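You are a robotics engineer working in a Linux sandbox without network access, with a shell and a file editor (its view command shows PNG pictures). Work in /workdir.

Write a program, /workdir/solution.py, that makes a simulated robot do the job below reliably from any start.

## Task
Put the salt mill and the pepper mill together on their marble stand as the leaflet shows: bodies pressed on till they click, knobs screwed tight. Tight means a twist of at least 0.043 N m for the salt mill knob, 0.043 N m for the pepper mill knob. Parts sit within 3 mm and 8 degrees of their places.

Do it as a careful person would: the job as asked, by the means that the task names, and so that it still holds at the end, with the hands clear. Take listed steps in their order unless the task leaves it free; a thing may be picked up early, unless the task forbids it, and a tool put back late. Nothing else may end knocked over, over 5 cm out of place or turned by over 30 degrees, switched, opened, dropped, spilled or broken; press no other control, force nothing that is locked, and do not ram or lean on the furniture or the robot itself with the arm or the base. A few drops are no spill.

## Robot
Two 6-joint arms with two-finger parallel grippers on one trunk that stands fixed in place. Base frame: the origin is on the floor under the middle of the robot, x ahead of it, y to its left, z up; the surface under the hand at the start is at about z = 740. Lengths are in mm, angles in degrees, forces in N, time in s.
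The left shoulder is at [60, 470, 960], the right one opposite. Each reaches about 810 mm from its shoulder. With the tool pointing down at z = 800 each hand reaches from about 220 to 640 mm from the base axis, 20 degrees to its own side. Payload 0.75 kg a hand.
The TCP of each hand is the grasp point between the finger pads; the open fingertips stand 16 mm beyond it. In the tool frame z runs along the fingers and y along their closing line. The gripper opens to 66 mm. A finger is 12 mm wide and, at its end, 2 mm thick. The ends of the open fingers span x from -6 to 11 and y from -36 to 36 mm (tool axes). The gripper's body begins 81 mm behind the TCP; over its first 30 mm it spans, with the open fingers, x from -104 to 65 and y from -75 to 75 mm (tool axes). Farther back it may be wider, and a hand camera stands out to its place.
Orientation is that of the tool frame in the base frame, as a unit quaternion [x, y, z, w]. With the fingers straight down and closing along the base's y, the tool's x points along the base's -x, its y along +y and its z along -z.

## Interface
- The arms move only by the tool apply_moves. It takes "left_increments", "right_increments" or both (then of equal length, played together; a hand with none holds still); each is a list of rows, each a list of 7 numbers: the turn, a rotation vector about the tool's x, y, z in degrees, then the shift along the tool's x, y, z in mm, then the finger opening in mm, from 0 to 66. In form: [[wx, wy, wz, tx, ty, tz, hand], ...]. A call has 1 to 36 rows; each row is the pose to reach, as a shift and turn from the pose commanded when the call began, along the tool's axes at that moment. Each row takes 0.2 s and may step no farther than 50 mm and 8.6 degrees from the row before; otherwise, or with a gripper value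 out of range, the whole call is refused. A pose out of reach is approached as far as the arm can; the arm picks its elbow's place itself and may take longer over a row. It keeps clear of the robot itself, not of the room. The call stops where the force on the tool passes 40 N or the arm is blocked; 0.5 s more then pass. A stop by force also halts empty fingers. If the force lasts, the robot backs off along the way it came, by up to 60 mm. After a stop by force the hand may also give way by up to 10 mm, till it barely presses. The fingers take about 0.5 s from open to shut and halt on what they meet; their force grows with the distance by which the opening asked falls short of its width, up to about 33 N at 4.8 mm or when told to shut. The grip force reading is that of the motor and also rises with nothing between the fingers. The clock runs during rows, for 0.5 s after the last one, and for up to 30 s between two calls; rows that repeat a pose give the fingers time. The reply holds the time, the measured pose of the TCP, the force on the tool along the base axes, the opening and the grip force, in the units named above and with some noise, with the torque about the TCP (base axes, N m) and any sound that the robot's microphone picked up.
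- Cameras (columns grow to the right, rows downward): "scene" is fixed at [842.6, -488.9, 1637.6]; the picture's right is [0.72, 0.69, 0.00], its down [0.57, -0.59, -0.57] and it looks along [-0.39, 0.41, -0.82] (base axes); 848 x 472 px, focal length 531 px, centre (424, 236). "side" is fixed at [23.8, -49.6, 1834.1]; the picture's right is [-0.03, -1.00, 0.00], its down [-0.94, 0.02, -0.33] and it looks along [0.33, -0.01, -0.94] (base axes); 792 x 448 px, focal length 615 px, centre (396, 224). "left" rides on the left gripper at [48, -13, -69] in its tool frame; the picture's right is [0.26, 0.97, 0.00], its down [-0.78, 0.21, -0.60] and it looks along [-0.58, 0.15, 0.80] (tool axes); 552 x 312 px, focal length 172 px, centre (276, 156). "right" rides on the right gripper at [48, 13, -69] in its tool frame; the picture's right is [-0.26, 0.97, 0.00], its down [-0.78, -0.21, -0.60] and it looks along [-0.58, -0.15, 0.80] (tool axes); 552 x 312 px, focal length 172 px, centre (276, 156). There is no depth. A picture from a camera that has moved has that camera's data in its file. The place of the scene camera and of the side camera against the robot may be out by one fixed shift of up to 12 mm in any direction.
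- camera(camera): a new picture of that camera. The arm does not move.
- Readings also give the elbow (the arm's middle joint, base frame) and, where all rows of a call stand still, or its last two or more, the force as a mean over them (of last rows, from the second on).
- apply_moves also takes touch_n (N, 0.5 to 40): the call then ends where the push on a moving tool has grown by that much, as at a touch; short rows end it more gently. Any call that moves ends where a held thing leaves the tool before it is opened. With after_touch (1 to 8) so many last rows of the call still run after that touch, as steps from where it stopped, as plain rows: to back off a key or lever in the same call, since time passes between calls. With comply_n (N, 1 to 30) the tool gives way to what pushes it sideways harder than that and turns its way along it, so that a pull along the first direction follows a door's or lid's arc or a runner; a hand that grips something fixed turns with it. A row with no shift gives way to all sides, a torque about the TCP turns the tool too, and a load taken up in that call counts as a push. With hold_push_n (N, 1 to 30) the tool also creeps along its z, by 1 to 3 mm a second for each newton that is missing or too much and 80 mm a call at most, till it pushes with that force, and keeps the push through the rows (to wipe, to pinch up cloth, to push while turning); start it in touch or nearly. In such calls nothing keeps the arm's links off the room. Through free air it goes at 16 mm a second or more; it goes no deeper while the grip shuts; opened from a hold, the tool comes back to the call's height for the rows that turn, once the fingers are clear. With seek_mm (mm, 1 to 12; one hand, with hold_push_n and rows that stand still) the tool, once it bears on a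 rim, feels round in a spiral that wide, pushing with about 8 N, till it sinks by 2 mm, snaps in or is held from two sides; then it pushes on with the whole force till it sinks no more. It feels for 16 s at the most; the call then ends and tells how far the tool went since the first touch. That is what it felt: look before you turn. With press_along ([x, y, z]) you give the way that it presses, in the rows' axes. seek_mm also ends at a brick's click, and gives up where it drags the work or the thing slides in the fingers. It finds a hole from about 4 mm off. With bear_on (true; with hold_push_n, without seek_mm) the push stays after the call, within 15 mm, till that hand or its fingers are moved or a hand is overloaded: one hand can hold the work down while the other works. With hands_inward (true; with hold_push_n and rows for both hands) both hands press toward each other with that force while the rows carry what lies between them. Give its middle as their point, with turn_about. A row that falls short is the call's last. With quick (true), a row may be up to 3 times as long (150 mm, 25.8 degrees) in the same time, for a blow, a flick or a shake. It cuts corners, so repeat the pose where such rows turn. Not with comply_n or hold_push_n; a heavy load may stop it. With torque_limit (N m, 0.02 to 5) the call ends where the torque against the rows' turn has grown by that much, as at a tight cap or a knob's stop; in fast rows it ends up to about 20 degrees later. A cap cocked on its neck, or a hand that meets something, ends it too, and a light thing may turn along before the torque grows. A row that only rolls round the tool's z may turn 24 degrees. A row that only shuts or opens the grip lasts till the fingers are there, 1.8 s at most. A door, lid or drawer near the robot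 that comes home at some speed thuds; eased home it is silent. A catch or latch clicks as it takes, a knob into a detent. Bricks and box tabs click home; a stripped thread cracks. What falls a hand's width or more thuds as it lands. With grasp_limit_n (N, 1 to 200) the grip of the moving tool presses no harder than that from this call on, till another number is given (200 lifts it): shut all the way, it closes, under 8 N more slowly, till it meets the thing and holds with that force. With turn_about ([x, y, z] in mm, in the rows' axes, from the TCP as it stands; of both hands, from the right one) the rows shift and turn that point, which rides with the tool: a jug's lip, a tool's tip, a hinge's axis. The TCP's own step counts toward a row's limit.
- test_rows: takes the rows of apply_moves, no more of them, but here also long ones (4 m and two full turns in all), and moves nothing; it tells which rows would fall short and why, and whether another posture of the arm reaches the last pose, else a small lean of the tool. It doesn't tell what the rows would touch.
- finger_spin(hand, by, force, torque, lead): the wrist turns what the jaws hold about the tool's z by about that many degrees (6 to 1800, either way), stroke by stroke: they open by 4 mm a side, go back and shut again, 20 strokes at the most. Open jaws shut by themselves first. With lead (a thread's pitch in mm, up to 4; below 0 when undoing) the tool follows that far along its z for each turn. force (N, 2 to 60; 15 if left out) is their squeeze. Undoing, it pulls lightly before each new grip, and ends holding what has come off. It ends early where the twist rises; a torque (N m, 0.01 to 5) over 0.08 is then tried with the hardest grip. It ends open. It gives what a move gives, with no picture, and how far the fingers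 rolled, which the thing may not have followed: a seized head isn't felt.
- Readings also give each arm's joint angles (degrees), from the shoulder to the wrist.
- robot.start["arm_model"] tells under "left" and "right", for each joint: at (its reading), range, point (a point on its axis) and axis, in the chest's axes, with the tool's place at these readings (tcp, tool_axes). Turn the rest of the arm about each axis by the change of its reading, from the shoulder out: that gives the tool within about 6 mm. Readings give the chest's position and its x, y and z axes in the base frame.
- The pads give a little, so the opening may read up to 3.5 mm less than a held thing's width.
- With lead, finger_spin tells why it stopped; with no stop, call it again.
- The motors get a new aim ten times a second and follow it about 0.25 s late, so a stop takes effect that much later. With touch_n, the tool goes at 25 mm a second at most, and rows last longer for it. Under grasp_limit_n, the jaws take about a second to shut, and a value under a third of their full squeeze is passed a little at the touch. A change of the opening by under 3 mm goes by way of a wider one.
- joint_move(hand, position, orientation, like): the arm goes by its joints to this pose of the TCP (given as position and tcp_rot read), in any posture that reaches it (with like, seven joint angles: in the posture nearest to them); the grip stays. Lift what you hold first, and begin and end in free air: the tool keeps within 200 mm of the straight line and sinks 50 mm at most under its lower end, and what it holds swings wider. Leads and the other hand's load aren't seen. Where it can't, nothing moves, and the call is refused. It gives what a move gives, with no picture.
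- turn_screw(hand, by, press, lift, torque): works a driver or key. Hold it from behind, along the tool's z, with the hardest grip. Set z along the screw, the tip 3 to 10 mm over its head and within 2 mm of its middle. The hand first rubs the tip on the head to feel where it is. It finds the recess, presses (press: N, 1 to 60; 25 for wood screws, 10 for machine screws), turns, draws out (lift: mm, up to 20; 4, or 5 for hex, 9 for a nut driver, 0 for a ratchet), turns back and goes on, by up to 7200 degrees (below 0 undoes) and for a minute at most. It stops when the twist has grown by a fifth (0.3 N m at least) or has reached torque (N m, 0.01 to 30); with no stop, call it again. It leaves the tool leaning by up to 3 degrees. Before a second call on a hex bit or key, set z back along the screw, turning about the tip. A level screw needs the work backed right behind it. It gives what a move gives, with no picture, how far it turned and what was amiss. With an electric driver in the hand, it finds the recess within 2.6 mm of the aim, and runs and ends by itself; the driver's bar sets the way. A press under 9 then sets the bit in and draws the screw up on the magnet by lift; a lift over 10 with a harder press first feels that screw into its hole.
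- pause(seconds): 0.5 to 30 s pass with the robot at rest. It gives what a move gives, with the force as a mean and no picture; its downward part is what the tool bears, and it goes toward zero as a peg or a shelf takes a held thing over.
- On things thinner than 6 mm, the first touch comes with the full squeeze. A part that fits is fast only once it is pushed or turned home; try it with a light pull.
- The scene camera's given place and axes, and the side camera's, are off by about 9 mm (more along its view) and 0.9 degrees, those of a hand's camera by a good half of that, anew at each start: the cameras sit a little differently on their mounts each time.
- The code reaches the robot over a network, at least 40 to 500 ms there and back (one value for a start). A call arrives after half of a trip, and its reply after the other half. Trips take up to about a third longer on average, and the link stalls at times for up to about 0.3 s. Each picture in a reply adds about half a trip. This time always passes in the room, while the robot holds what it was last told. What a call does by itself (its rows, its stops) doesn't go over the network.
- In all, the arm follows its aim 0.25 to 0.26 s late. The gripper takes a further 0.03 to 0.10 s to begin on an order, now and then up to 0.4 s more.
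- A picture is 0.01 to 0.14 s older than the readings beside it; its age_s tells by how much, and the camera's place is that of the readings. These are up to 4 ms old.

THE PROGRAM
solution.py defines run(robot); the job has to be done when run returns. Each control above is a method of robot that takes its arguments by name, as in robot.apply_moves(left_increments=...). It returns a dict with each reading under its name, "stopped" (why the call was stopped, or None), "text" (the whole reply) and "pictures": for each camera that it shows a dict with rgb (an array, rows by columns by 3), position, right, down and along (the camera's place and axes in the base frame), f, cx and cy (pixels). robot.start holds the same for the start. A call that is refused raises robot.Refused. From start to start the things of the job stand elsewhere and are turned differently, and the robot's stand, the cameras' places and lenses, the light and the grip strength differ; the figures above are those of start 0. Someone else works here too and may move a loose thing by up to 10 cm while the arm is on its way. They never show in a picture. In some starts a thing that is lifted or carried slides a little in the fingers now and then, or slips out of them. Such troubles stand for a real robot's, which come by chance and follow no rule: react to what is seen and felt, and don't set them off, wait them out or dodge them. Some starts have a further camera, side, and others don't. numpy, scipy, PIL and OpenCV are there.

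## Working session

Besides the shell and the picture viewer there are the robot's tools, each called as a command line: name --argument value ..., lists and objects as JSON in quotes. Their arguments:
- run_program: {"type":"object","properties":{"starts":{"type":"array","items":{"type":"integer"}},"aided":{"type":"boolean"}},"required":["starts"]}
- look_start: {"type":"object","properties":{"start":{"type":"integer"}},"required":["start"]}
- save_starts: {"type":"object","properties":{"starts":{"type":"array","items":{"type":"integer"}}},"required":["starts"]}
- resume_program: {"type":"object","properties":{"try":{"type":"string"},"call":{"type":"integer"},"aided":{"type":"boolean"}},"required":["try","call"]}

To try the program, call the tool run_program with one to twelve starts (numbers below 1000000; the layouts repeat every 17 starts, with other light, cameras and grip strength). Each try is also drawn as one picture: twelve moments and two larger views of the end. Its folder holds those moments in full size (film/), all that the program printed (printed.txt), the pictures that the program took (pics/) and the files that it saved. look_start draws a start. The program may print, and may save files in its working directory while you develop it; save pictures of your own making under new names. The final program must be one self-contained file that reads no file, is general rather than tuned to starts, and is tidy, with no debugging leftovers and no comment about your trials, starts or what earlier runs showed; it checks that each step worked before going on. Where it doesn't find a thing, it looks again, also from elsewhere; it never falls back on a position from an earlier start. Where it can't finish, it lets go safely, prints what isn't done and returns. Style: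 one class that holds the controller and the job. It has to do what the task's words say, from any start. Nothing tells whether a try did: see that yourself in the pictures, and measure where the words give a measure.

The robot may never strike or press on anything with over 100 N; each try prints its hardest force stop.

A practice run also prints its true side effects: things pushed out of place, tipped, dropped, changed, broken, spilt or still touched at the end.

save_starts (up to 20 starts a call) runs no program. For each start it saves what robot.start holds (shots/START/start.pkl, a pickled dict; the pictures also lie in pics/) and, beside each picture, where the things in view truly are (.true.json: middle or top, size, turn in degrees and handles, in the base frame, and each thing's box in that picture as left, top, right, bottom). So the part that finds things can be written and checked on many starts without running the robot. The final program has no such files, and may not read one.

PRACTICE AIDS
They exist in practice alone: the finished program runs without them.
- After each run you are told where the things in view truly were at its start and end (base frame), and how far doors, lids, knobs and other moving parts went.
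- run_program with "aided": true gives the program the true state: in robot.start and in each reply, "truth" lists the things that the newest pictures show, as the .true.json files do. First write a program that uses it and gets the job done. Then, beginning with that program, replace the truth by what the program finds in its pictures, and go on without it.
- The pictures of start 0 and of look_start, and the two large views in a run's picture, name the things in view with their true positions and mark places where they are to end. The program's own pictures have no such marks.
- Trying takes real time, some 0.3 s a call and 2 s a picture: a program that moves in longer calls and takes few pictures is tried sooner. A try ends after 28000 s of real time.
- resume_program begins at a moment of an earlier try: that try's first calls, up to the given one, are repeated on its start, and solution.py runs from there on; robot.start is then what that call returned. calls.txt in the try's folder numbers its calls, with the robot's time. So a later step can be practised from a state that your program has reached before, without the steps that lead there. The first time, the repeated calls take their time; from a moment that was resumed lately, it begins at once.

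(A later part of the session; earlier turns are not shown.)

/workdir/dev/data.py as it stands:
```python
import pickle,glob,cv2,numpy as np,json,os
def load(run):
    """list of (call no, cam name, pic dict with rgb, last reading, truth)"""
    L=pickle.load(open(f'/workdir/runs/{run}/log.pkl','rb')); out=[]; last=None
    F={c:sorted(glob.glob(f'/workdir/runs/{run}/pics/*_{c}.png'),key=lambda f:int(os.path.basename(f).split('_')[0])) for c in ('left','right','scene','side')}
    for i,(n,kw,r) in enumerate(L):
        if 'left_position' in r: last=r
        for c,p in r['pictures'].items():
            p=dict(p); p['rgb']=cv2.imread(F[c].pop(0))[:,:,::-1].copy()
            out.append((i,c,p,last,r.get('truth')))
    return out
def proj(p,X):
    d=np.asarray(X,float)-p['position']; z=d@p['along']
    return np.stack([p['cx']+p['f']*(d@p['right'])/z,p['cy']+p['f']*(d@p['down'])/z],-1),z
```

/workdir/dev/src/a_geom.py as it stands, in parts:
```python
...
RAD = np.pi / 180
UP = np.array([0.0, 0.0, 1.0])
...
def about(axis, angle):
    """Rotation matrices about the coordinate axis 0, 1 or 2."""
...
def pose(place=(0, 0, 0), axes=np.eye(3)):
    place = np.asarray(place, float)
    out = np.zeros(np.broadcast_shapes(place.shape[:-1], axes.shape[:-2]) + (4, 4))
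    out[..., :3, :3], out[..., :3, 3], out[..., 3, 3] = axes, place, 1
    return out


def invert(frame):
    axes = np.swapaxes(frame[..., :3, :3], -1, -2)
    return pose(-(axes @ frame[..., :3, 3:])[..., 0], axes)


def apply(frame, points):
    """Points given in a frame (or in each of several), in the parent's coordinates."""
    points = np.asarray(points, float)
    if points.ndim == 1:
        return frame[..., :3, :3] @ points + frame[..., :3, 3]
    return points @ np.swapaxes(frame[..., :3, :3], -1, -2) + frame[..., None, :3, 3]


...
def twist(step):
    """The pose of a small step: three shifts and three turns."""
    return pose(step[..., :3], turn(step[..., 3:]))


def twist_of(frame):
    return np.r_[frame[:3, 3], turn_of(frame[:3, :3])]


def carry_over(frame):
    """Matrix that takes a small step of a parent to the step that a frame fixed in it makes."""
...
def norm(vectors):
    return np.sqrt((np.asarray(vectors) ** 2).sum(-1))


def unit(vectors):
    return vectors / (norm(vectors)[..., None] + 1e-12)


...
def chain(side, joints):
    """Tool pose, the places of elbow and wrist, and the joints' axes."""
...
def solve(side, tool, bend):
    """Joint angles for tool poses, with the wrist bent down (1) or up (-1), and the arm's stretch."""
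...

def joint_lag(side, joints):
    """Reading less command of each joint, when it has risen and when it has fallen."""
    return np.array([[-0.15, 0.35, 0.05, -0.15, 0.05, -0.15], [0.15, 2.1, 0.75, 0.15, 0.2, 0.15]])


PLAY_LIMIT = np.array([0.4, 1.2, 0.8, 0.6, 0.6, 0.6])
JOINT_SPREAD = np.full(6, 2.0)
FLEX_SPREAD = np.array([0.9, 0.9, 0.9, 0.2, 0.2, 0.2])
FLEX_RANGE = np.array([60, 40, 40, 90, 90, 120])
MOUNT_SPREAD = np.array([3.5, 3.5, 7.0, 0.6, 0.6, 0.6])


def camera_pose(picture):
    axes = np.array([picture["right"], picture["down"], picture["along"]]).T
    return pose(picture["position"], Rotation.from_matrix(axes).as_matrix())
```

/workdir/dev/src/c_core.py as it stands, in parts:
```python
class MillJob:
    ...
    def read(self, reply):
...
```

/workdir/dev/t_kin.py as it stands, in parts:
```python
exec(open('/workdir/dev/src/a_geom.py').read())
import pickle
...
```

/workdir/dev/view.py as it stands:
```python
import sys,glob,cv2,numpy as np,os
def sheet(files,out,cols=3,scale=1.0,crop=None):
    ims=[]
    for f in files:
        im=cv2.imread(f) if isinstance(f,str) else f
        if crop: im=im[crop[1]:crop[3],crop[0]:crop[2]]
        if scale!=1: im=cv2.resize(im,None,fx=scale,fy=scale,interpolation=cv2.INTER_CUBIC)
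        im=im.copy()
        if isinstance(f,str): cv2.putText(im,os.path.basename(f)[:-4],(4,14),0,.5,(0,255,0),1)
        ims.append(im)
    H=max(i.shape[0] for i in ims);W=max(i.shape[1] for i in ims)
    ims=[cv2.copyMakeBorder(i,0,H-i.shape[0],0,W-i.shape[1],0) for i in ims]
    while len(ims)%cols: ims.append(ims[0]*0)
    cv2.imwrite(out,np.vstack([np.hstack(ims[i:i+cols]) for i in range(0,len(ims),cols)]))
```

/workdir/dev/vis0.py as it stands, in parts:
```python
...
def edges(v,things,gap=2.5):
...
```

View /workdir/v/a.png

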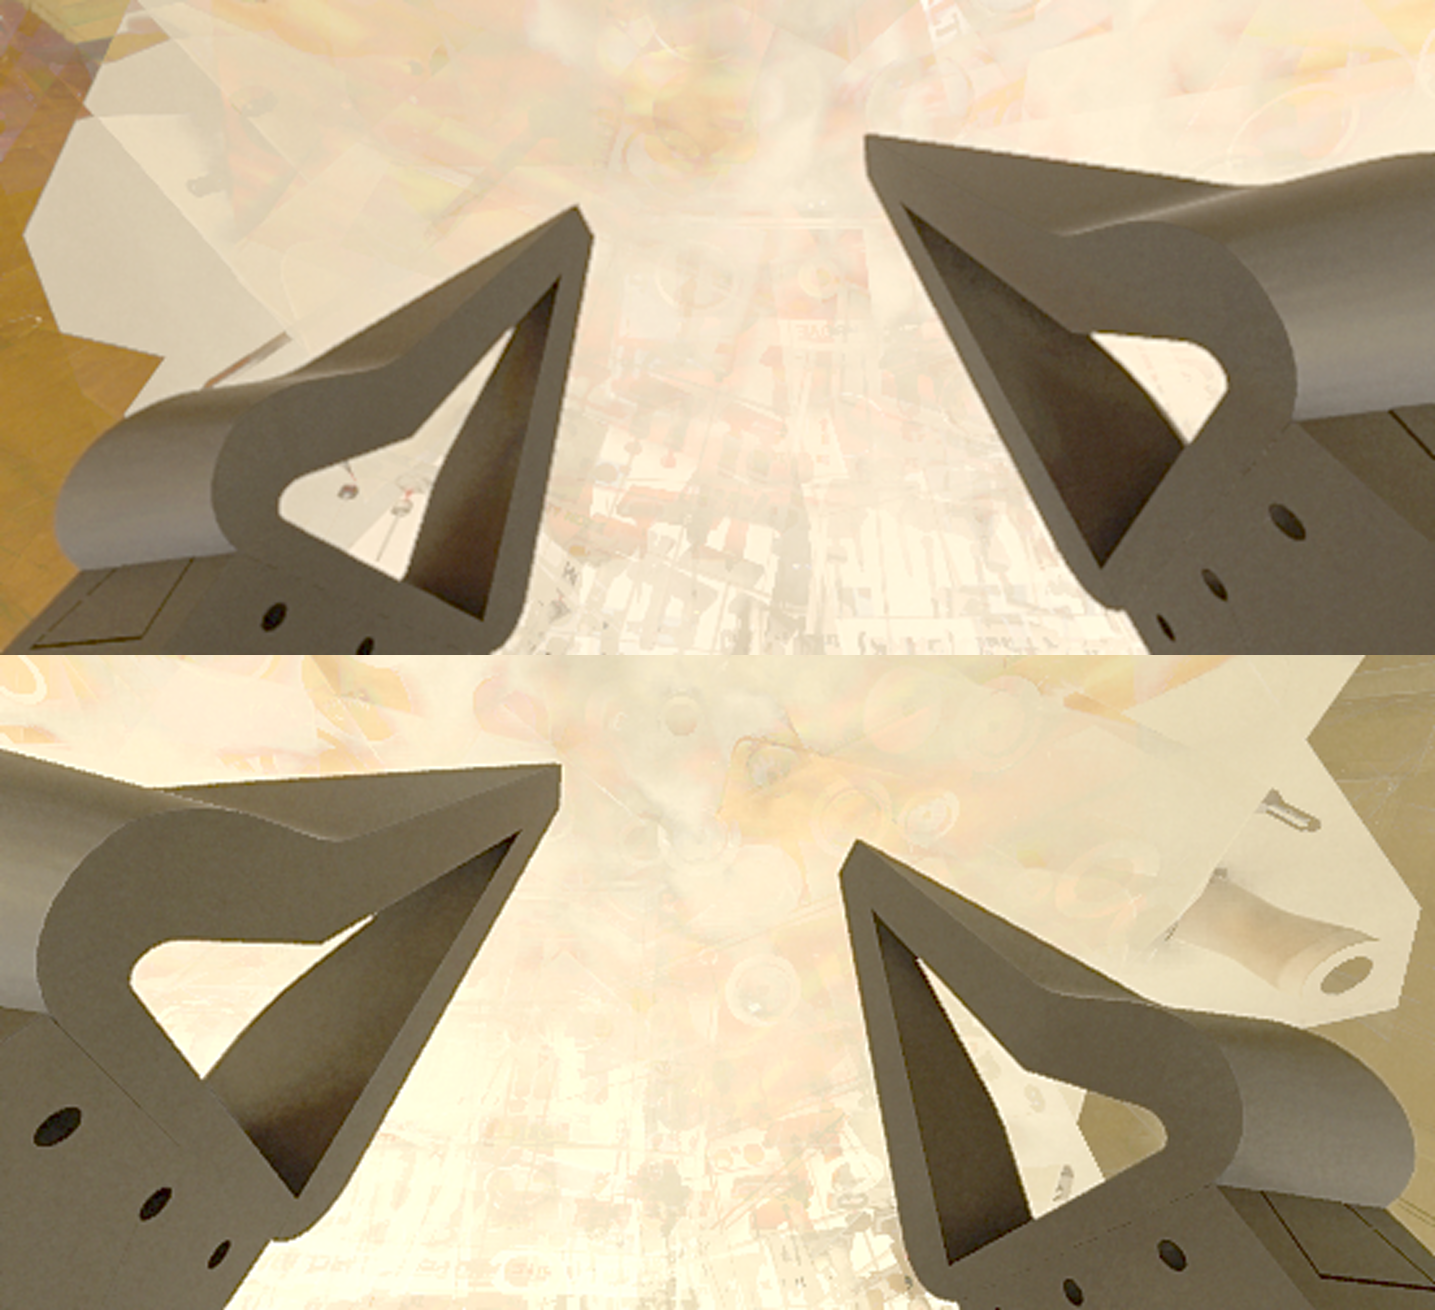

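```bash
cd /workdir/dev/src && python - <<'EOF'
s=open('a_geom.py').read()
i=s.index('def joint_lag'); j=s.index('PLAY_LIMIT')
s=s[:i]+'''def joint_lag(side, joints):
    """Reading less command of each joint, when it has risen and when it has fallen."""
    arm = chain(side, joints)
    out = about(2, joints[0])[:, 0]
    upper, fore, hand = np.sin(joints[1] * RAD), arm.hinges[3] @ out, arm.hinges[5] @ out
    shoulder, elbow = 0.35 * upper + 0.35 * fore + 0.1 * hand, 0.8 * fore + 0.2 * hand
    pitch, roll = 0.3 * np.cross(arm.hinges[5], -UP) @ arm.hinges[4:2:-1].T
    return np.array([[-0.1, 0.7 * shoulder - 0.14, -0.08, roll - 0.2, pitch - 0.22, -0.2],
                     [0.1, 3.4 * shoulder - 0.2, 1.2 * elbow, roll + 0.2, pitch + 0.22, 0.2]])


'''+s[j:]
open('a_geom.py','w').write(s)
EOF
cat > b_shape.py <<'EOF'

# ---------------------------------------------------------------- shapes

def lathe(section):
    """A round solid, from its half section (radius, height), listed counter-clockwise."""
    corners = np.array(section, float)
    sides = np.roll(corners, -1, 0) - corners
    normals = unit(sides[:, ::-1] * [1, -1])
    before = np.roll(normals, 1, 0)
    bends = np.arctan2(before[:, 0] * normals[:, 1] - before[:, 1] * normals[:, 0], (before * normals).sum(1))
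    radius, height = corners.max(0)
    cells = np.zeros((int(height * 4) + 17, int(radius * 4) + 9), np.uint8)
    filled = np.where(corners[:, :1] > 0, corners, corners - [2, 0])
    cv2.fillPoly(cells, [np.round((filled * 4 + [0, 8]) * 16).astype(np.int32)], 1, shift=4)
    return Record(corners=corners, sides=sides, normals=normals, before=before, bends=bends / RAD,
                  radius=radius, height=height, core=cv2.erode(cells, np.ones((3, 3))) > 0,
                  husk=cv2.dilate(cells, np.ones((7, 7))) > 0)


def within(cells, points):
    """Which points lie in the cells of a round solid's section."""
    radius = np.minimum(np.hypot(points[..., 0], points[..., 1]) * 4 + 0.5, cells.shape[1] - 1)
    height = np.clip(points[..., 2] * 4 + 8.5, 0, cells.shape[0] - 1)
    return cells[height.astype(int), radius.astype(int)]


def lathe_outline(solid, eye, gap):
    """Points on the rims and flanks that an eye sees of a round solid; their tangents and normals."""
    off, bearing = np.hypot(eye[0], eye[1]) + 1e-6, np.arctan2(eye[1], eye[0])
    radius, height = solid.corners.T
    counts = np.where(radius > 0, np.maximum(np.round(np.pi * radius / gap), 3) * 2, 0).astype(int)
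    rim, angle = spread_out(counts)
    sight = np.c_[off * np.cos(2 * np.pi * angle) - radius[rim], eye[2] - height[rim]]
    first, second = (solid.before[rim] * sight).sum(1) > 0, (solid.normals[rim] * sight).sum(1) > 0
    seen = (first != second) & (solid.bends[rim] > 0) | first & second & (np.abs(solid.bends[rim]) > 50)
    rim, angle = rim[seen], 2 * np.pi * angle[seen] + bearing

    rise = eye[2] - height
    cosine = (solid.normals[:, 0] * radius - solid.normals[:, 1] * rise) / (solid.normals[:, 0] * off + 1e-9)
    length = np.abs(solid.sides[:, 1] * off - solid.sides[:, 0] * rise * cosine) / np.hypot(off, rise)
    grazed = (solid.normals[:, 0] > 1e-3) & (np.abs(cosine) < 1)
    flank, share = spread_out(np.where(grazed, np.round(length / gap), 0).astype(int))
    half = np.arccos(cosine[flank])
    flank, share = np.tile(flank, 2), np.tile(share, 2)

    angle = np.r_[angle, bearing + half, bearing - half]
    cos, sin = np.cos(angle), np.sin(angle)
    points, tangents, normals = (np.c_[flat[:, 0] * cos, flat[:, 0] * sin, flat[:, 1]] for flat in (
        np.r_[solid.corners[rim], solid.corners[flank] + share[:, None] * solid.sides[flank]],
        solid.sides[np.r_[rim, flank]], np.r_[solid.before[rim] + solid.normals[rim], solid.normals[flank]]))
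    tangents[:len(rim)] = np.c_[-sin, cos, 0 * cos][:len(rim)]
    steps = RAY_STEPS[RAY_STEPS < max(2 * solid.radius, solid.height)]
    hidden = within(solid.core, points[:, None] + unit(eye - points)[:, None] * steps[:, None]).any(1)
    return np.stack([points, unit(tangents), normals])[:, ~hidden]


def spread_out(counts):
    """For so many evenly spaced points on each of some curves: the curve and the share of its length."""
    which = np.repeat(np.arange(len(counts)), counts)
    return which, (np.arange(len(which)) - (np.cumsum(counts) - counts)[which] + 0.5) / counts[which]


def shape(solids=(), lines=(), box=None):
    """Round solids (each with its place), straight edges (start, end, outward) and a bounding box."""
    lines = np.array(lines, float).reshape(-1, 3, 3)
    if solids and box is None:
        radius, height = solids[0][1].radius, solids[0][1].height
        return Record(solids=solids, lines=lines, box=None, radius=radius, height=height,
                      middle=UP * height / 2, size=np.hypot(radius, height / 2))
    ends = lines[:, :2].reshape(-1, 3)
    return Record(solids=solids, lines=lines, box=box, middle=ends.mean(0), size=norm(ends - ends.mean(0)).max())


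def part(*section):
    return shape([(np.zeros(3), lathe(section))])


def plate(length, width, depth, corner, solids=()):
    """A slab below the origin, known by the straight edges of its upper face."""
    half, lines = np.array([length, width, 0]) / 2, []
    for out in np.array([[1, 0, 0], [0, 1, 0], [-1, 0, 0], [0, -1, 0]]):
        along = np.cross(UP, out) * (half - corner)
        lines.append([out * half - along, out * half + along, out + UP])
    return shape(solids, lines, np.array([-half - UP * depth, half]))


def outline(form, eye, gap):
    """Points on the edges that an eye sees of a shape, their tangents and their normals."""
    start, end, outward = np.moveaxis(form.lines, 1, 0)
    line, share = spread_out(np.minimum(norm(end - start) / gap, 30).astype(int))
    pieces = [np.stack([start[line] + share[:, None] * (end - start)[line], unit(end - start)[line], outward[line]])]
    for place, solid in form.solids:
        pieces.append(lathe_outline(solid, eye - place, gap))
        pieces[-1][0] += place
    return np.concatenate(pieces, 1)


def blocks(form, eye, points):
    """Which points a round part hides from an eye, all in the part's axes."""
    rays, far = unit(eye - points), norm(eye - points)
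    nearest = ((form.middle - points) * rays).sum(1)
    maybe = (norm(points + nearest[:, None] * rays - form.middle) < form.size + 1) & (nearest > -form.size)
    steps = nearest[maybe, None] + np.arange(-form.size, form.size, 1.8)
    inside = within(form.solids[0][1].husk, points[maybe, None] + steps[..., None] * rays[maybe, None])
    hidden = np.zeros(len(points), bool)
    hidden[maybe] = (inside & (steps > 3) & (steps < far[maybe, None])).any(1)
    return hidden


RAY_STEPS = np.array([1, 2, 3, 4.5, 6, 8, 10, 12, 14.5, 17, 20, 23, 26, 30, 34, 38, 43, 48, 54, 60, 68, 76, 86, 96])

SHAPES = {
    "foot": part((0, 0), (27, 0), (27, 12), (20.4, 12), (20.4, 18), (17.5, 18), (17.5, 9.4), (3.1, 9.4), (3.1, 2), (0, 2)),
    "shaft": part((0, 0), (2.5, 0), (2.5, 7), (11.6, 7), (6.4, 21.5), (3.7, 21.5), (3.7, 137), (2.3, 139), (2.3, 155), (0, 155)),
    "ring": part((12.7, 0), (17, 0), (17, 18), (12.7, 18)),
    "spring": part((4.8, 0), (6.1, 0), (6.1, 22), (4.8, 22)),
    "body": part((21, 0), (26.5, 0), (26.6, 12), (25.6, 22), (23.4, 35), (21.4, 48), (21.3, 58), (22.1, 68), (23.7, 79),
                 (25.3, 88), (24.4, 100), (13.6, 100), (13.6, 30), (21, 20)),
    "bush": part((4.3, 0), (13.5, 0), (13.5, 7), (19, 7), (19, 16), (4.3, 16)),
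    "top": part((3.7, 0), (22.3, 0), (23.7, 8), (25.6, 16), (25.3, 20), (24.1, 25.4), (21.2, 29.5), (15.1, 32.7), (8, 34), (3.7, 34)),
    "knob": part((0, 0), (7, 0), (8.4, 1.5), (8.4, 15), (5.5, 19), (0, 19)),
}
SEATS = {"salt": np.array([-52.0, 6.5, 0.0]), "pepper": np.array([52.0, 6.5, 0.0])}
SEAT_RIM = lathe([(28, 2), (30.5, 2), (30.5, 5), (28, 5)])
SHAPES["stand"] = plate(200, 100, 18, 4, [(place, SEAT_RIM) for place in SEATS.values()])
SHAPES["board"] = plate(260, 210, 12, 14)
TABLE, BOARD_TOP, STAND_TOP = 740.0, 752.0, 758.0


# ---------------------------------------------------------------- pictures

def new_view(picture, rgb=None):
    """A picture as logarithmic brightness and colour, with a field of its edges' directions."""
    rgb = picture["rgb"] if rgb is None else rgb
    mix = np.array([[1 / 3, 1 / 3, 1 / 3], [1, -1, 0], [0.5, 0.5, -1]], np.float32) * np.float32([[1], [0.8], [0.6]])
    image = cv2.GaussianBlur(np.log(rgb.astype(np.float32) + 25) @ mix.T, (0, 0), 0.6)
    dx, dy = cv2.Sobel(image, cv2.CV_32F, 1, 0) / 8, cv2.Sobel(image, cv2.CV_32F, 0, 1) / 8
    xx, xy, yy = (cv2.GaussianBlur((a * b).sum(2), (0, 0), 0.6) for a, b in ((dx, dx), (dx, dy), (dy, dy)))
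    noise = float(np.sqrt(np.percentile((xx + yy)[:200:2, ::2], 35)))
    field = np.dstack([xx - yy, 2 * xy]) / (xx + yy + (4 * noise) ** 2)[..., None]
    return Record(rgb=rgb, image=image, noise=noise, field=field, focal=picture["f"],
                  centre=np.array([picture["cx"], picture["cy"]]) - 0.5,
                  cover=np.full(image.shape[:2], np.inf, np.float32))


def project(view, points):
    """Pixels of points given in the camera's axes."""
    return view.centre + view.focal * points[..., :2] / np.maximum(points[..., 2:], 3.0)


def lookup(image, pixels):
    """An image's values at pixels; zero outside it."""
    flat = np.ascontiguousarray(pixels.reshape(-1, pixels.shape[-2], 2), np.float32)
    values = cv2.remap(image, flat, None, cv2.INTER_LINEAR, borderMode=cv2.BORDER_CONSTANT)
    return values.reshape(pixels.shape[:-1] + image.shape[2:])


def edges_of(view, form, local, spacing=2.5):
    """The edges that a shape with this pose in the camera's axes should make in a view."""
    middle = apply(local, form.middle)
    gap = spacing * max(middle[2], 60) / view.focal
    own, tangents, normals = outline(form, invert(local)[:3, 3], gap)
    points = apply(local, own)
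    pixels = project(view, points)
    across = unit(project(view, points + 0.1 * tangents @ local[:3, :3].T) - pixels)[:, ::-1] * [1, -1]
    outward = project(view, points + 0.1 * normals @ local[:3, :3].T) - pixels
    across *= np.where((outward * across).sum(1) < 0, -1, 1)[:, None]
    return Record(own=own, points=points, pixels=pixels, across=across)


def keep(edges, chosen):
    return Record(**{name: values[chosen] for name, values in vars(edges).items()})


def in_sight(view, pixels, depth):
    """Which pixels lie in the picture with no gripper in front of that depth."""
    height, width = view.cover.shape
    column, row = np.moveaxis(np.round(np.clip(pixels, 0, [width - 1, height - 1])).astype(int), -1, 0)
    inside = (column > 1) & (row > 1) & (column < width - 2) & (row < height - 2)
    return inside & (view.cover[row, column] > depth)


def pixel_rates(view, edges, local):
    """How the edges' pixels move with a small step of their shape (points, 2, 6)."""
    depth = edges.points[:, 2]
    lens = np.zeros((len(depth), 2, 3))
    lens[:, 0, 0] = lens[:, 1, 1] = 1
    lens[:, :, 2] = -edges.points[:, :2] / depth[:, None]
    shifts = lens @ local[:3, :3] * (view.focal / depth)[:, None, None]
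    return np.concatenate([shifts, np.cross(edges.own[:, None], shifts) * RAD], 2)


def doubled(across):
    """Directions in the form of a view's field, which is the same for opposite ones."""
    return np.stack([across[..., 0] ** 2 - across[..., 1] ** 2, 2 * across[..., 0] * across[..., 1]], -1)


def agreement(field, pixels, codes):
    """How well a field matches the edges' directions at their pixels."""
    values = lookup(field, pixels)
    return values[..., 0] * codes[..., 0] + values[..., 1] * codes[..., 1]


def best_step(field, edges, codes, rates, spread, random):
    """Searches the likely steps of a shape for the one at which its edges match a field best."""
    sizes, axes = np.linalg.eigh(spread)
    root = axes * np.sqrt(np.maximum(sizes, 0))
    every = slice(None, None, 1 + len(codes) // 90)
    moves, pixels, codes = (rates[every] @ root).reshape(-1, 6), edges.pixels[every], codes[every]
    effect, ways = np.linalg.eigh(moves.T @ moves / len(pixels))
    effect = np.sqrt(np.maximum(effect, 1e-9))
    tries, blur = np.zeros((1, 6)), max(effect[-1] / 3, 0.7)
    scale, count = 1.3 * (effect > 0.3), 1200 if effect[-1] > 2 else 300
    while True:
        around = random.standard_normal((len(tries), count // len(tries), 6)) * scale @ ways.T
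        tries = np.r_[tries, (tries[:, None] + around).reshape(-1, 6)]
        soft = cv2.GaussianBlur(field, (0, 0), blur) if blur > 0.8 else field
        match = agreement(soft, pixels + (tries @ moves.T).reshape(len(tries), -1, 2), codes).mean(1)
        score = match / max(match.max(), 0.02) - 0.012 * (tries ** 2).sum(1)
        tries = tries[np.argsort(-score)[:10]]
        if blur < 0.5:
            return root @ tries[0]
        scale, blur, count = np.minimum(1.2 * blur / effect, 0.6) * (effect > 0.3), blur / 1.8, 400


def find_edges(view, edges, window):
    """How far across each expected edge the picture's edge lies, and how clear that is."""
    reach = np.arange(-window - 1, window + 1.01, 0.5)
    along = edges.across[:, ::-1] * [1, -1]
    strip = lookup(view.image, edges.pixels[:, None, None] + along[:, None, None] * np.array([-1.2, 0, 1.2])[:, None, None]
                   + edges.across[:, None, None] * reach[:, None])
    change = strip[:, :, 2:] - strip[:, :, :-2]
    slope, reach = norm(change.mean(1)), reach[2:-2]
    peaks = (slope[:, 1:-1] >= slope[:, 2:]) & (slope[:, 1:-1] > slope[:, :-2])
    worth = peaks * slope[:, 1:-1] / (slope[:, 1:-1] + 4 * view.noise) * np.exp(-(reach / window) ** 2)
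    best, each = worth.argmax(1), np.arange(len(worth))
    low, top, high = (slope[each, best + i] for i in range(3))
    offsets = reach[best] + 0.25 * (low - high) / np.minimum(low - 2 * top + high, -1e-9)
    turned = agreement(view.field, (edges.pixels + edges.across * reach[best, None])[None], doubled(edges.across))[0]
    return np.clip(offsets, -window, window), (worth[each, best] > 0) * np.clip(1.3 * turned, 0, 1)


def weigh_edges(rates, across, offsets, weights):
    """Information on a shape's step from its edges' offsets, allowing for errors that edges share."""
    rows = np.c_[rates, across, np.ones(len(rates))]
    weights = weights / (0.3 ** 2 * max(1, weights.sum() / 30))
    information, pull = rows.T @ (rows * weights[:, None]), rows.T @ (weights * offsets)
    shared = information[:6, 6:] @ np.linalg.inv(information[6:, 6:] + np.diag([0.12 ** -2] * 2 + [0.2 ** -2]))
    return information[:6, :6] - shared @ information[6:, :6], pull[:6] - shared @ pull[6:]

EOF
cd /workdir/dev; cat > t_fing.py <<'EOF'
exec(''.join(open(f'/workdir/dev/src/{n}.py').read() for n in ('a_geom','b_shape')))
import pickle
from data import load
np.set_printoptions(precision=2,suppress=True,linewidth=200)
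RUNS=[f'028_start{s}' for s in range(17,26)]+[f'029_start{s}' for s in range(26,34)]
def comp():
    out=[]
    for run in RUNS:
        DD=load(run)
        for cam in ('left','right'):
            D=[d for d in DD if d[1]==cam]; i,c,p,l,T=D[0]
            M=invert(pose(l[cam+'_position'],Rotation.from_quat(l[cam+'_tcp_rot']).as_matrix()))@camera_pose(p)
            A=np.array([p['rgb'] for i,c,p,l,T in D if l[cam+'_grip_width']>60]); m=np.sort(A,0)[-3:].mean(0)
            n=[(p['rgb'],l[cam+'_grip_width']) for i,c,p,l,T in D if l[cam+'_grip_width']<60][0]
            out.append(dict(run=run,cam=cam,M=M,p={k:v for k,v in p.items() if k!='rgb'},wide=m.astype(np.uint8),w=D[1][3][cam+'_grip_width'],narrow=n[0],wn=n[1]))
    pickle.dump(out,open('fing.pkl','wb'))
if __name__=='__main__':
    comp(); F=pickle.load(open('fing.pkl','rb'))
    f=F[1]; print(f['w'],f['wn'])
    for nm,pts in (('17',[(221.9,138.8,-33),(228.5,151.5,-33),(202.7,290.8,-33),(333,111.2,33),(333.5,127.3,33),(417.3,286.9,33)]),('0',[(206,131,-33),(213.3,145,-33),(341.7,96,33),(343.3,115.6,33)])):
        for u,v,y in pts:
            d=f['M'][:3,:3]@[(u-275.5)/172.5,(v-155.5)/172.5,1]; print(nm,f['M'][:3,3]+d*(y-f['M'][1,3])/d[1])
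EOF
python t_fing.py
```

```text
66.0 10.0
17 [  4.06 -33.    19.8 ]
17 [ -5.61 -33.    19.75]
17 [-19.39 -33.   -48.85]
17 [ 4.49 33.   20.05]
17 [-6.4  33.   21.57]
17 [-11.4   33.   -54.78]
0 [ 16.04 -33.     8.23]
0 [  7.64 -33.     7.63]
0 [18.54 33.    3.04]
0 [10.11 33.    1.72]
```

```bash
cd /workdir/dev; cat > t_fing2.py <<'EOF'
from t_fing import *
from view import sheet
F=pickle.load(open('fing.pkl','rb')); rng=np.random.default_rng(0)
P=np.array([[[9,1.5,14],[20,13,-18]],[[8,0,15],[0,0,15]],[[-2,0,12],[-12,0,-45]]],float); P0=P.copy()
OUT=np.array([[1,1,.5],[0,-1,1],[-1,-1,.3]])
def form(P,w,sides=(1,-1),ls=(0,1,2)):
    return shape((),[[ (P[k,0]+[0,w/2,0])*[1,s,1],(P[k,1]+[0,w/2,0])*[1,s,1],OUT[k]*[1,s,1]] for s in sides for k in ls],box=1)
def signed(v):
    g=v.image[...,0]; d=np.dstack([cv2.Sobel(g,cv2.CV_32F,1,0),cv2.Sobel(g,cv2.CV_32F,0,1)])/8
    return d
def meas(v,M,w,sides,ls,win):
    R=[];O=[];W=[];G=[]
    for s in sides:
      for k in ls:
        f=form(P,w,(s,),(k,)); loc=invert(M); e=edges_of(v,f,loc,1.5); e=keep(e,in_sight(v,e.pixels,0))
        if not len(e.own): continue
        off,wt=find_edges(v,e,win); A=(e.across[:,:,None]*pixel_rates(v,e,loc)).sum(1)
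        t=norm(e.own-f.lines[0,0])/norm(f.lines[0,1]-f.lines[0,0]); g=np.zeros((len(t),3,2,3))
        g[:,k,0]=A[:,:3]*[1,s,1]*(1-t)[:,None]; g[:,k,1]=A[:,:3]*[1,s,1]*t[:,None]
        R.append(-A@carry_over(loc));O.append(off);W.append(wt/(1+(off/(win*.4))**2)**2*min(1,12/len(t)));G.append(g.reshape(len(t),-1))
    return [np.concatenate(x) for x in (R,O,W,G)]
for f in F:
    f['v']=new_view(f['p'],f['wide']); f['vn']=new_view(f['p'],f['narrow']); f['T']=f['M'].copy()
def coarse():
  for f in F:
    v=f['v']; loc=invert(f['T']); e=edges_of(v,form(P,f['w']),loc); e=keep(e,in_sight(v,e.pixels,0)); C=-carry_over(loc)
    st=best_step(signed(v),e,e.across,pixel_rates(v,e,loc)@C,np.diag(np.array([3.5,3.5,7,1,1,1])**2),rng); f['T']=f['T']@twist(st)
coarse();coarse()
N=len(F); sg=np.array([3.5,3.5,7,.5,.5,.5])
for it,win in enumerate([8,8,6,6,4,4,3,3,2,2,2,1.5,1.5,1.5]):
    if it in(4,): coarse()
    H=np.zeros((6*N+18,)*2);b=np.zeros(6*N+18);res=[];resn=[]
    for i,f in enumerate(F):
        ms=[meas(f['v'],f['T'],f['w'],(1,-1),(0,1,2),win)]
        if it>5: ms.append(meas(f['vn'],f['T'],f['wn'],(1 if f['cam']=='left' else -1,),(1,2),win+2))
        ix=np.r_[6*i:6*i+6,6*N:6*N+18]
        for (R,O,W,G),rr in zip(ms,(res,resn)):
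            J=np.c_[R,G]; W=W/.3**2; H[np.ix_(ix,ix)]+=J.T@(J*W[:,None]); b[ix]+=J.T@(W*O); rr.append(np.sqrt((W*O**2).sum()/W.sum()))
        x=twist_of(invert(f['M'])@f['T']); H[ix[:6],ix[:6]]+=sg**-2; b[ix[:6]]-=x*sg**-2
    k=np.arange(6*N,6*N+18); H[k,k]+=.05; b[k]-=.02*(P-P0).ravel()
    d=np.linalg.solve(H,b); P+=d[6*N:].reshape(3,2,3)
    for i,f in enumerate(F): f['T']=f['T']@twist(d[6*i:6*i+6])
    print(it,np.round([np.median(res),np.max(res),np.median(resn) if resn else 0],2))
X=np.array([twist_of(invert(f['M'])@f['T']) for f in F]); print(P.reshape(3,6)); print(X.mean(0),X.std(0),np.abs(X).max(0)); print(X[0::2].mean(0),X[1::2].mean(0))
pickle.dump((P,[f['T'] for f in F]),open('fing2.pkl','wb'))
ims=[]
for f in F[1:3]:
  for v,w in((f['v'],f['w']),(f['vn'],f['wn'])):
    im=cv2.resize((255*(v.rgb[:,:,::-1]/255.)**.5).astype(np.uint8),None,fx=1.5,fy=1.5,interpolation=cv2.INTER_CUBIC)
    for u in edges_of(v,form(P,w),invert(f['T'])).pixels: cv2.circle(im,tuple(((u+.5)*1.5).astype(int)),1,(0,255,0),-1)
    ims.append(im)
sheet(ims,'/workdir/v/a.png',2)
EOF
python t_fing2.py
```

```text
0 [1.11 1.39 0.  ]
1 [0.67 0.88 0.  ]
2 [0.29 0.39 0.  ]
3 [0.22 0.29 0.  ]
4 [0.2  0.26 0.  ]
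5 [0.2  0.26 0.  ]
6 [0.19 0.24 3.68]
7 [0.21 0.24 1.47]
8 [0.15 0.28 0.65]
9 [0.14 0.22 0.61]
10 [0.12 0.21 0.46]
11 [0.11 0.2  0.18]
12 [0.11 0.2  0.17]
13 [0.11 0.21 0.17]
[[  9.99   2.48  14.59  16.6   15.91 -17.55]
 [  8.     0.01  15.64  -0.     0.04  15.47]
 [ -1.08   0.43  11.7  -20.68   5.79 -41.38]]
[ 0.15 -0.13 -0.61 -0.04  0.08 -0.07] [2.79 2.68 6.93 0.33 0.39 0.29] [ 5.84  7.25 15.58  0.91  0.82  0.61]
[-0.31 -0.33 -0.98  0.03  0.34 -0.13] [ 0.61  0.06 -0.24 -0.12 -0.18 -0.  ]
```

View /workdir/v/a.png

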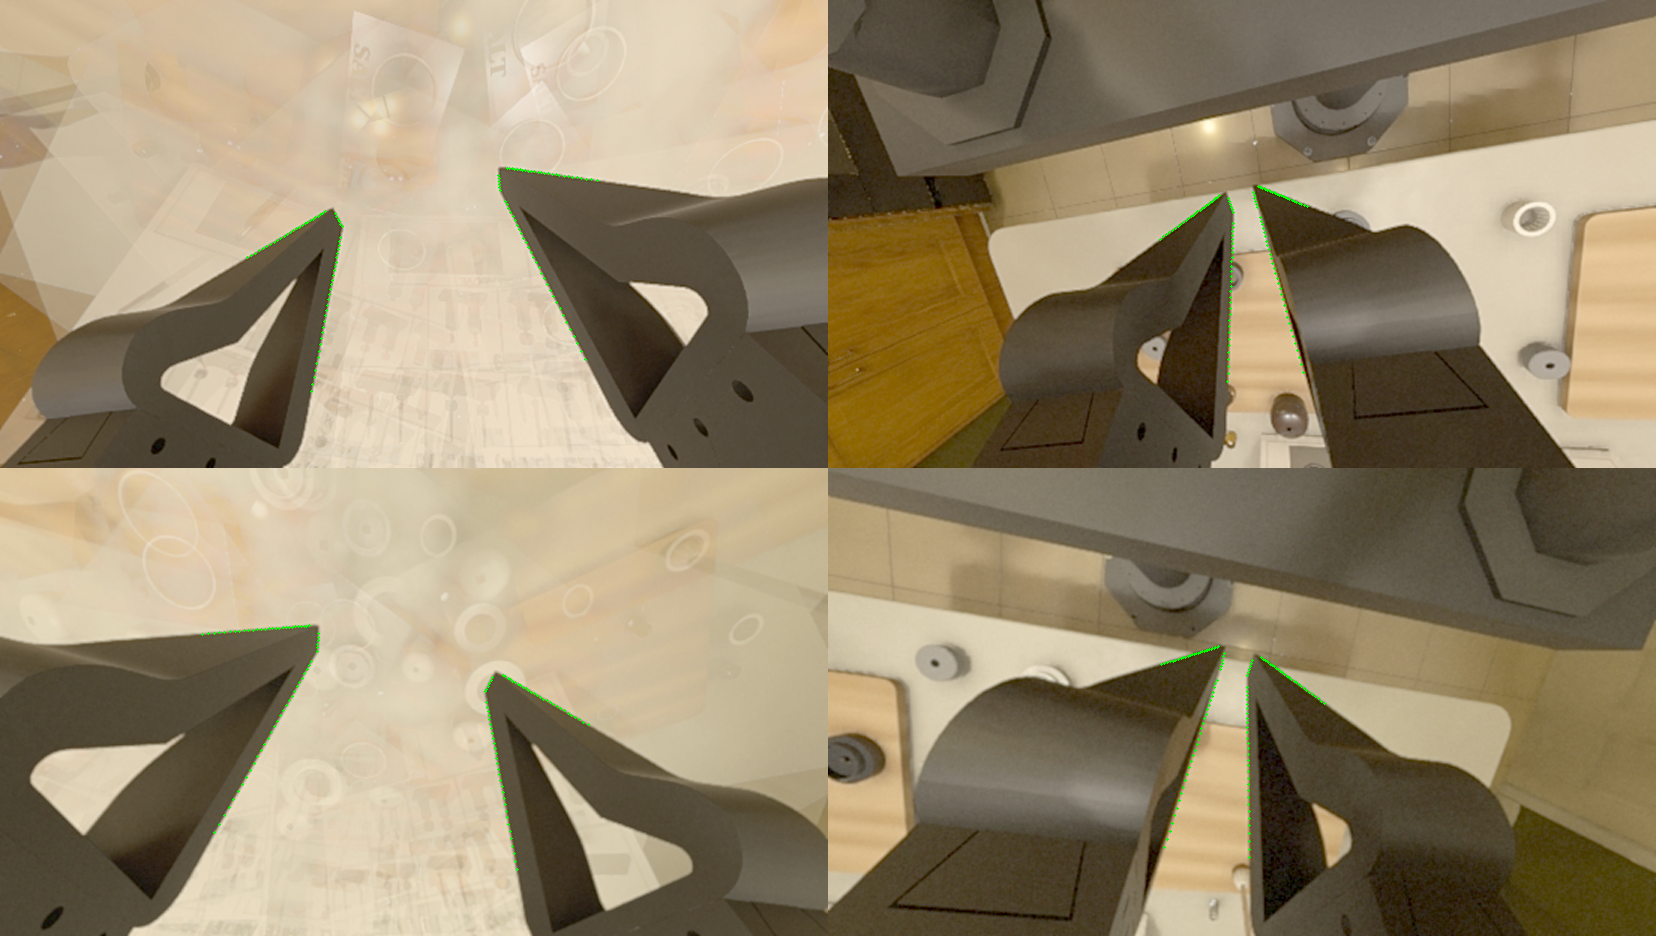

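```bash
cd /workdir/dev; cat > t3.py <<'EOF'
from t_fing import *
P,T=pickle.load(open('fing2.pkl','rb')); T=T[1]
def bp(u,v,y0,sl=-.1):
    d=T[:3,:3]@[((u+.5)/2.6-.5-275.5)/172.5,((v+.5)/2.6-.5+60-155.5)/172.5,1]; o=T[:3,3]; s=np.sign(y0)
    t=(y0+s*sl*(o[2]-15.6)-o[1])/(d[1]-s*sl*d[2]); return o+d*t-[0,s*33,0]
for p in [(390,368),(300,385),(235,415),(212,485),(240,552),(527,600),(500,650)]: print(p,bp(*p,-33))
for p in [(1060,237),(1170,222),(1260,275),(1297,380),(1290,422),(1125,610)]: print(p,bp(*p,33))
for y in (52,55,58):
  print(y,[bp(*p,-y,0) for p in [(290,360),(200,390),(90,440),(55,510),(80,568),(0,655)]])
print(bp(1240,185,52,0))
EOF
python t3.py
```

```text
(390, 368) [ 20.2   -5.41 -38.47]
(300, 385) [ 26.89  -6.13 -45.7 ]
(235, 415) [ 29.29  -6.63 -50.67]
(212, 485) [ 26.26  -7.12 -55.61]
(240, 552) [ 20.09  -7.43 -58.68]
(527, 600) [-24.47  -6.6  -50.35]
(500, 650) [-22.27  -7.26 -56.95]
(1060, 237) [ 21.52   5.51 -39.52]
(1170, 222) [ 28.98   6.39 -48.34]
(1260, 275) [ 28.9    6.97 -54.15]
(1297, 380) [ 24.03   7.37 -58.08]
(1290, 422) [ 21.06   7.46 -58.95]
(1125, 610) [-16.     7.42 -58.62]
52 [array([ 23.55, -19.  , -37.05]), array([ 28.22, -19.  , -44.92]), array([ 31.41, -19.  , -52.56]), array([ 28.91, -19.  , -57.56]), array([ 24.01, -19.  , -60.28]), array([ 23.7 , -19.  , -65.96])]
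55 [array([ 22.19, -22.  , -35.33]), array([ 27.07, -22.  , -43.56]), array([ 30.4 , -22.  , -51.55]), array([ 27.79, -22.  , -56.78]), array([ 22.66, -22.  , -59.62]), array([ 22.34, -22.  , -65.57])]
58 [array([ 20.82, -25.  , -33.61]), array([ 25.91, -25.  , -42.2 ]), array([ 29.39, -25.  , -50.54]), array([ 26.67, -25.  , -56.  ]), array([ 21.31, -25.  , -58.97]), array([ 20.98, -25.  , -65.17])]
[ 23.99  19.   -40.08]
```

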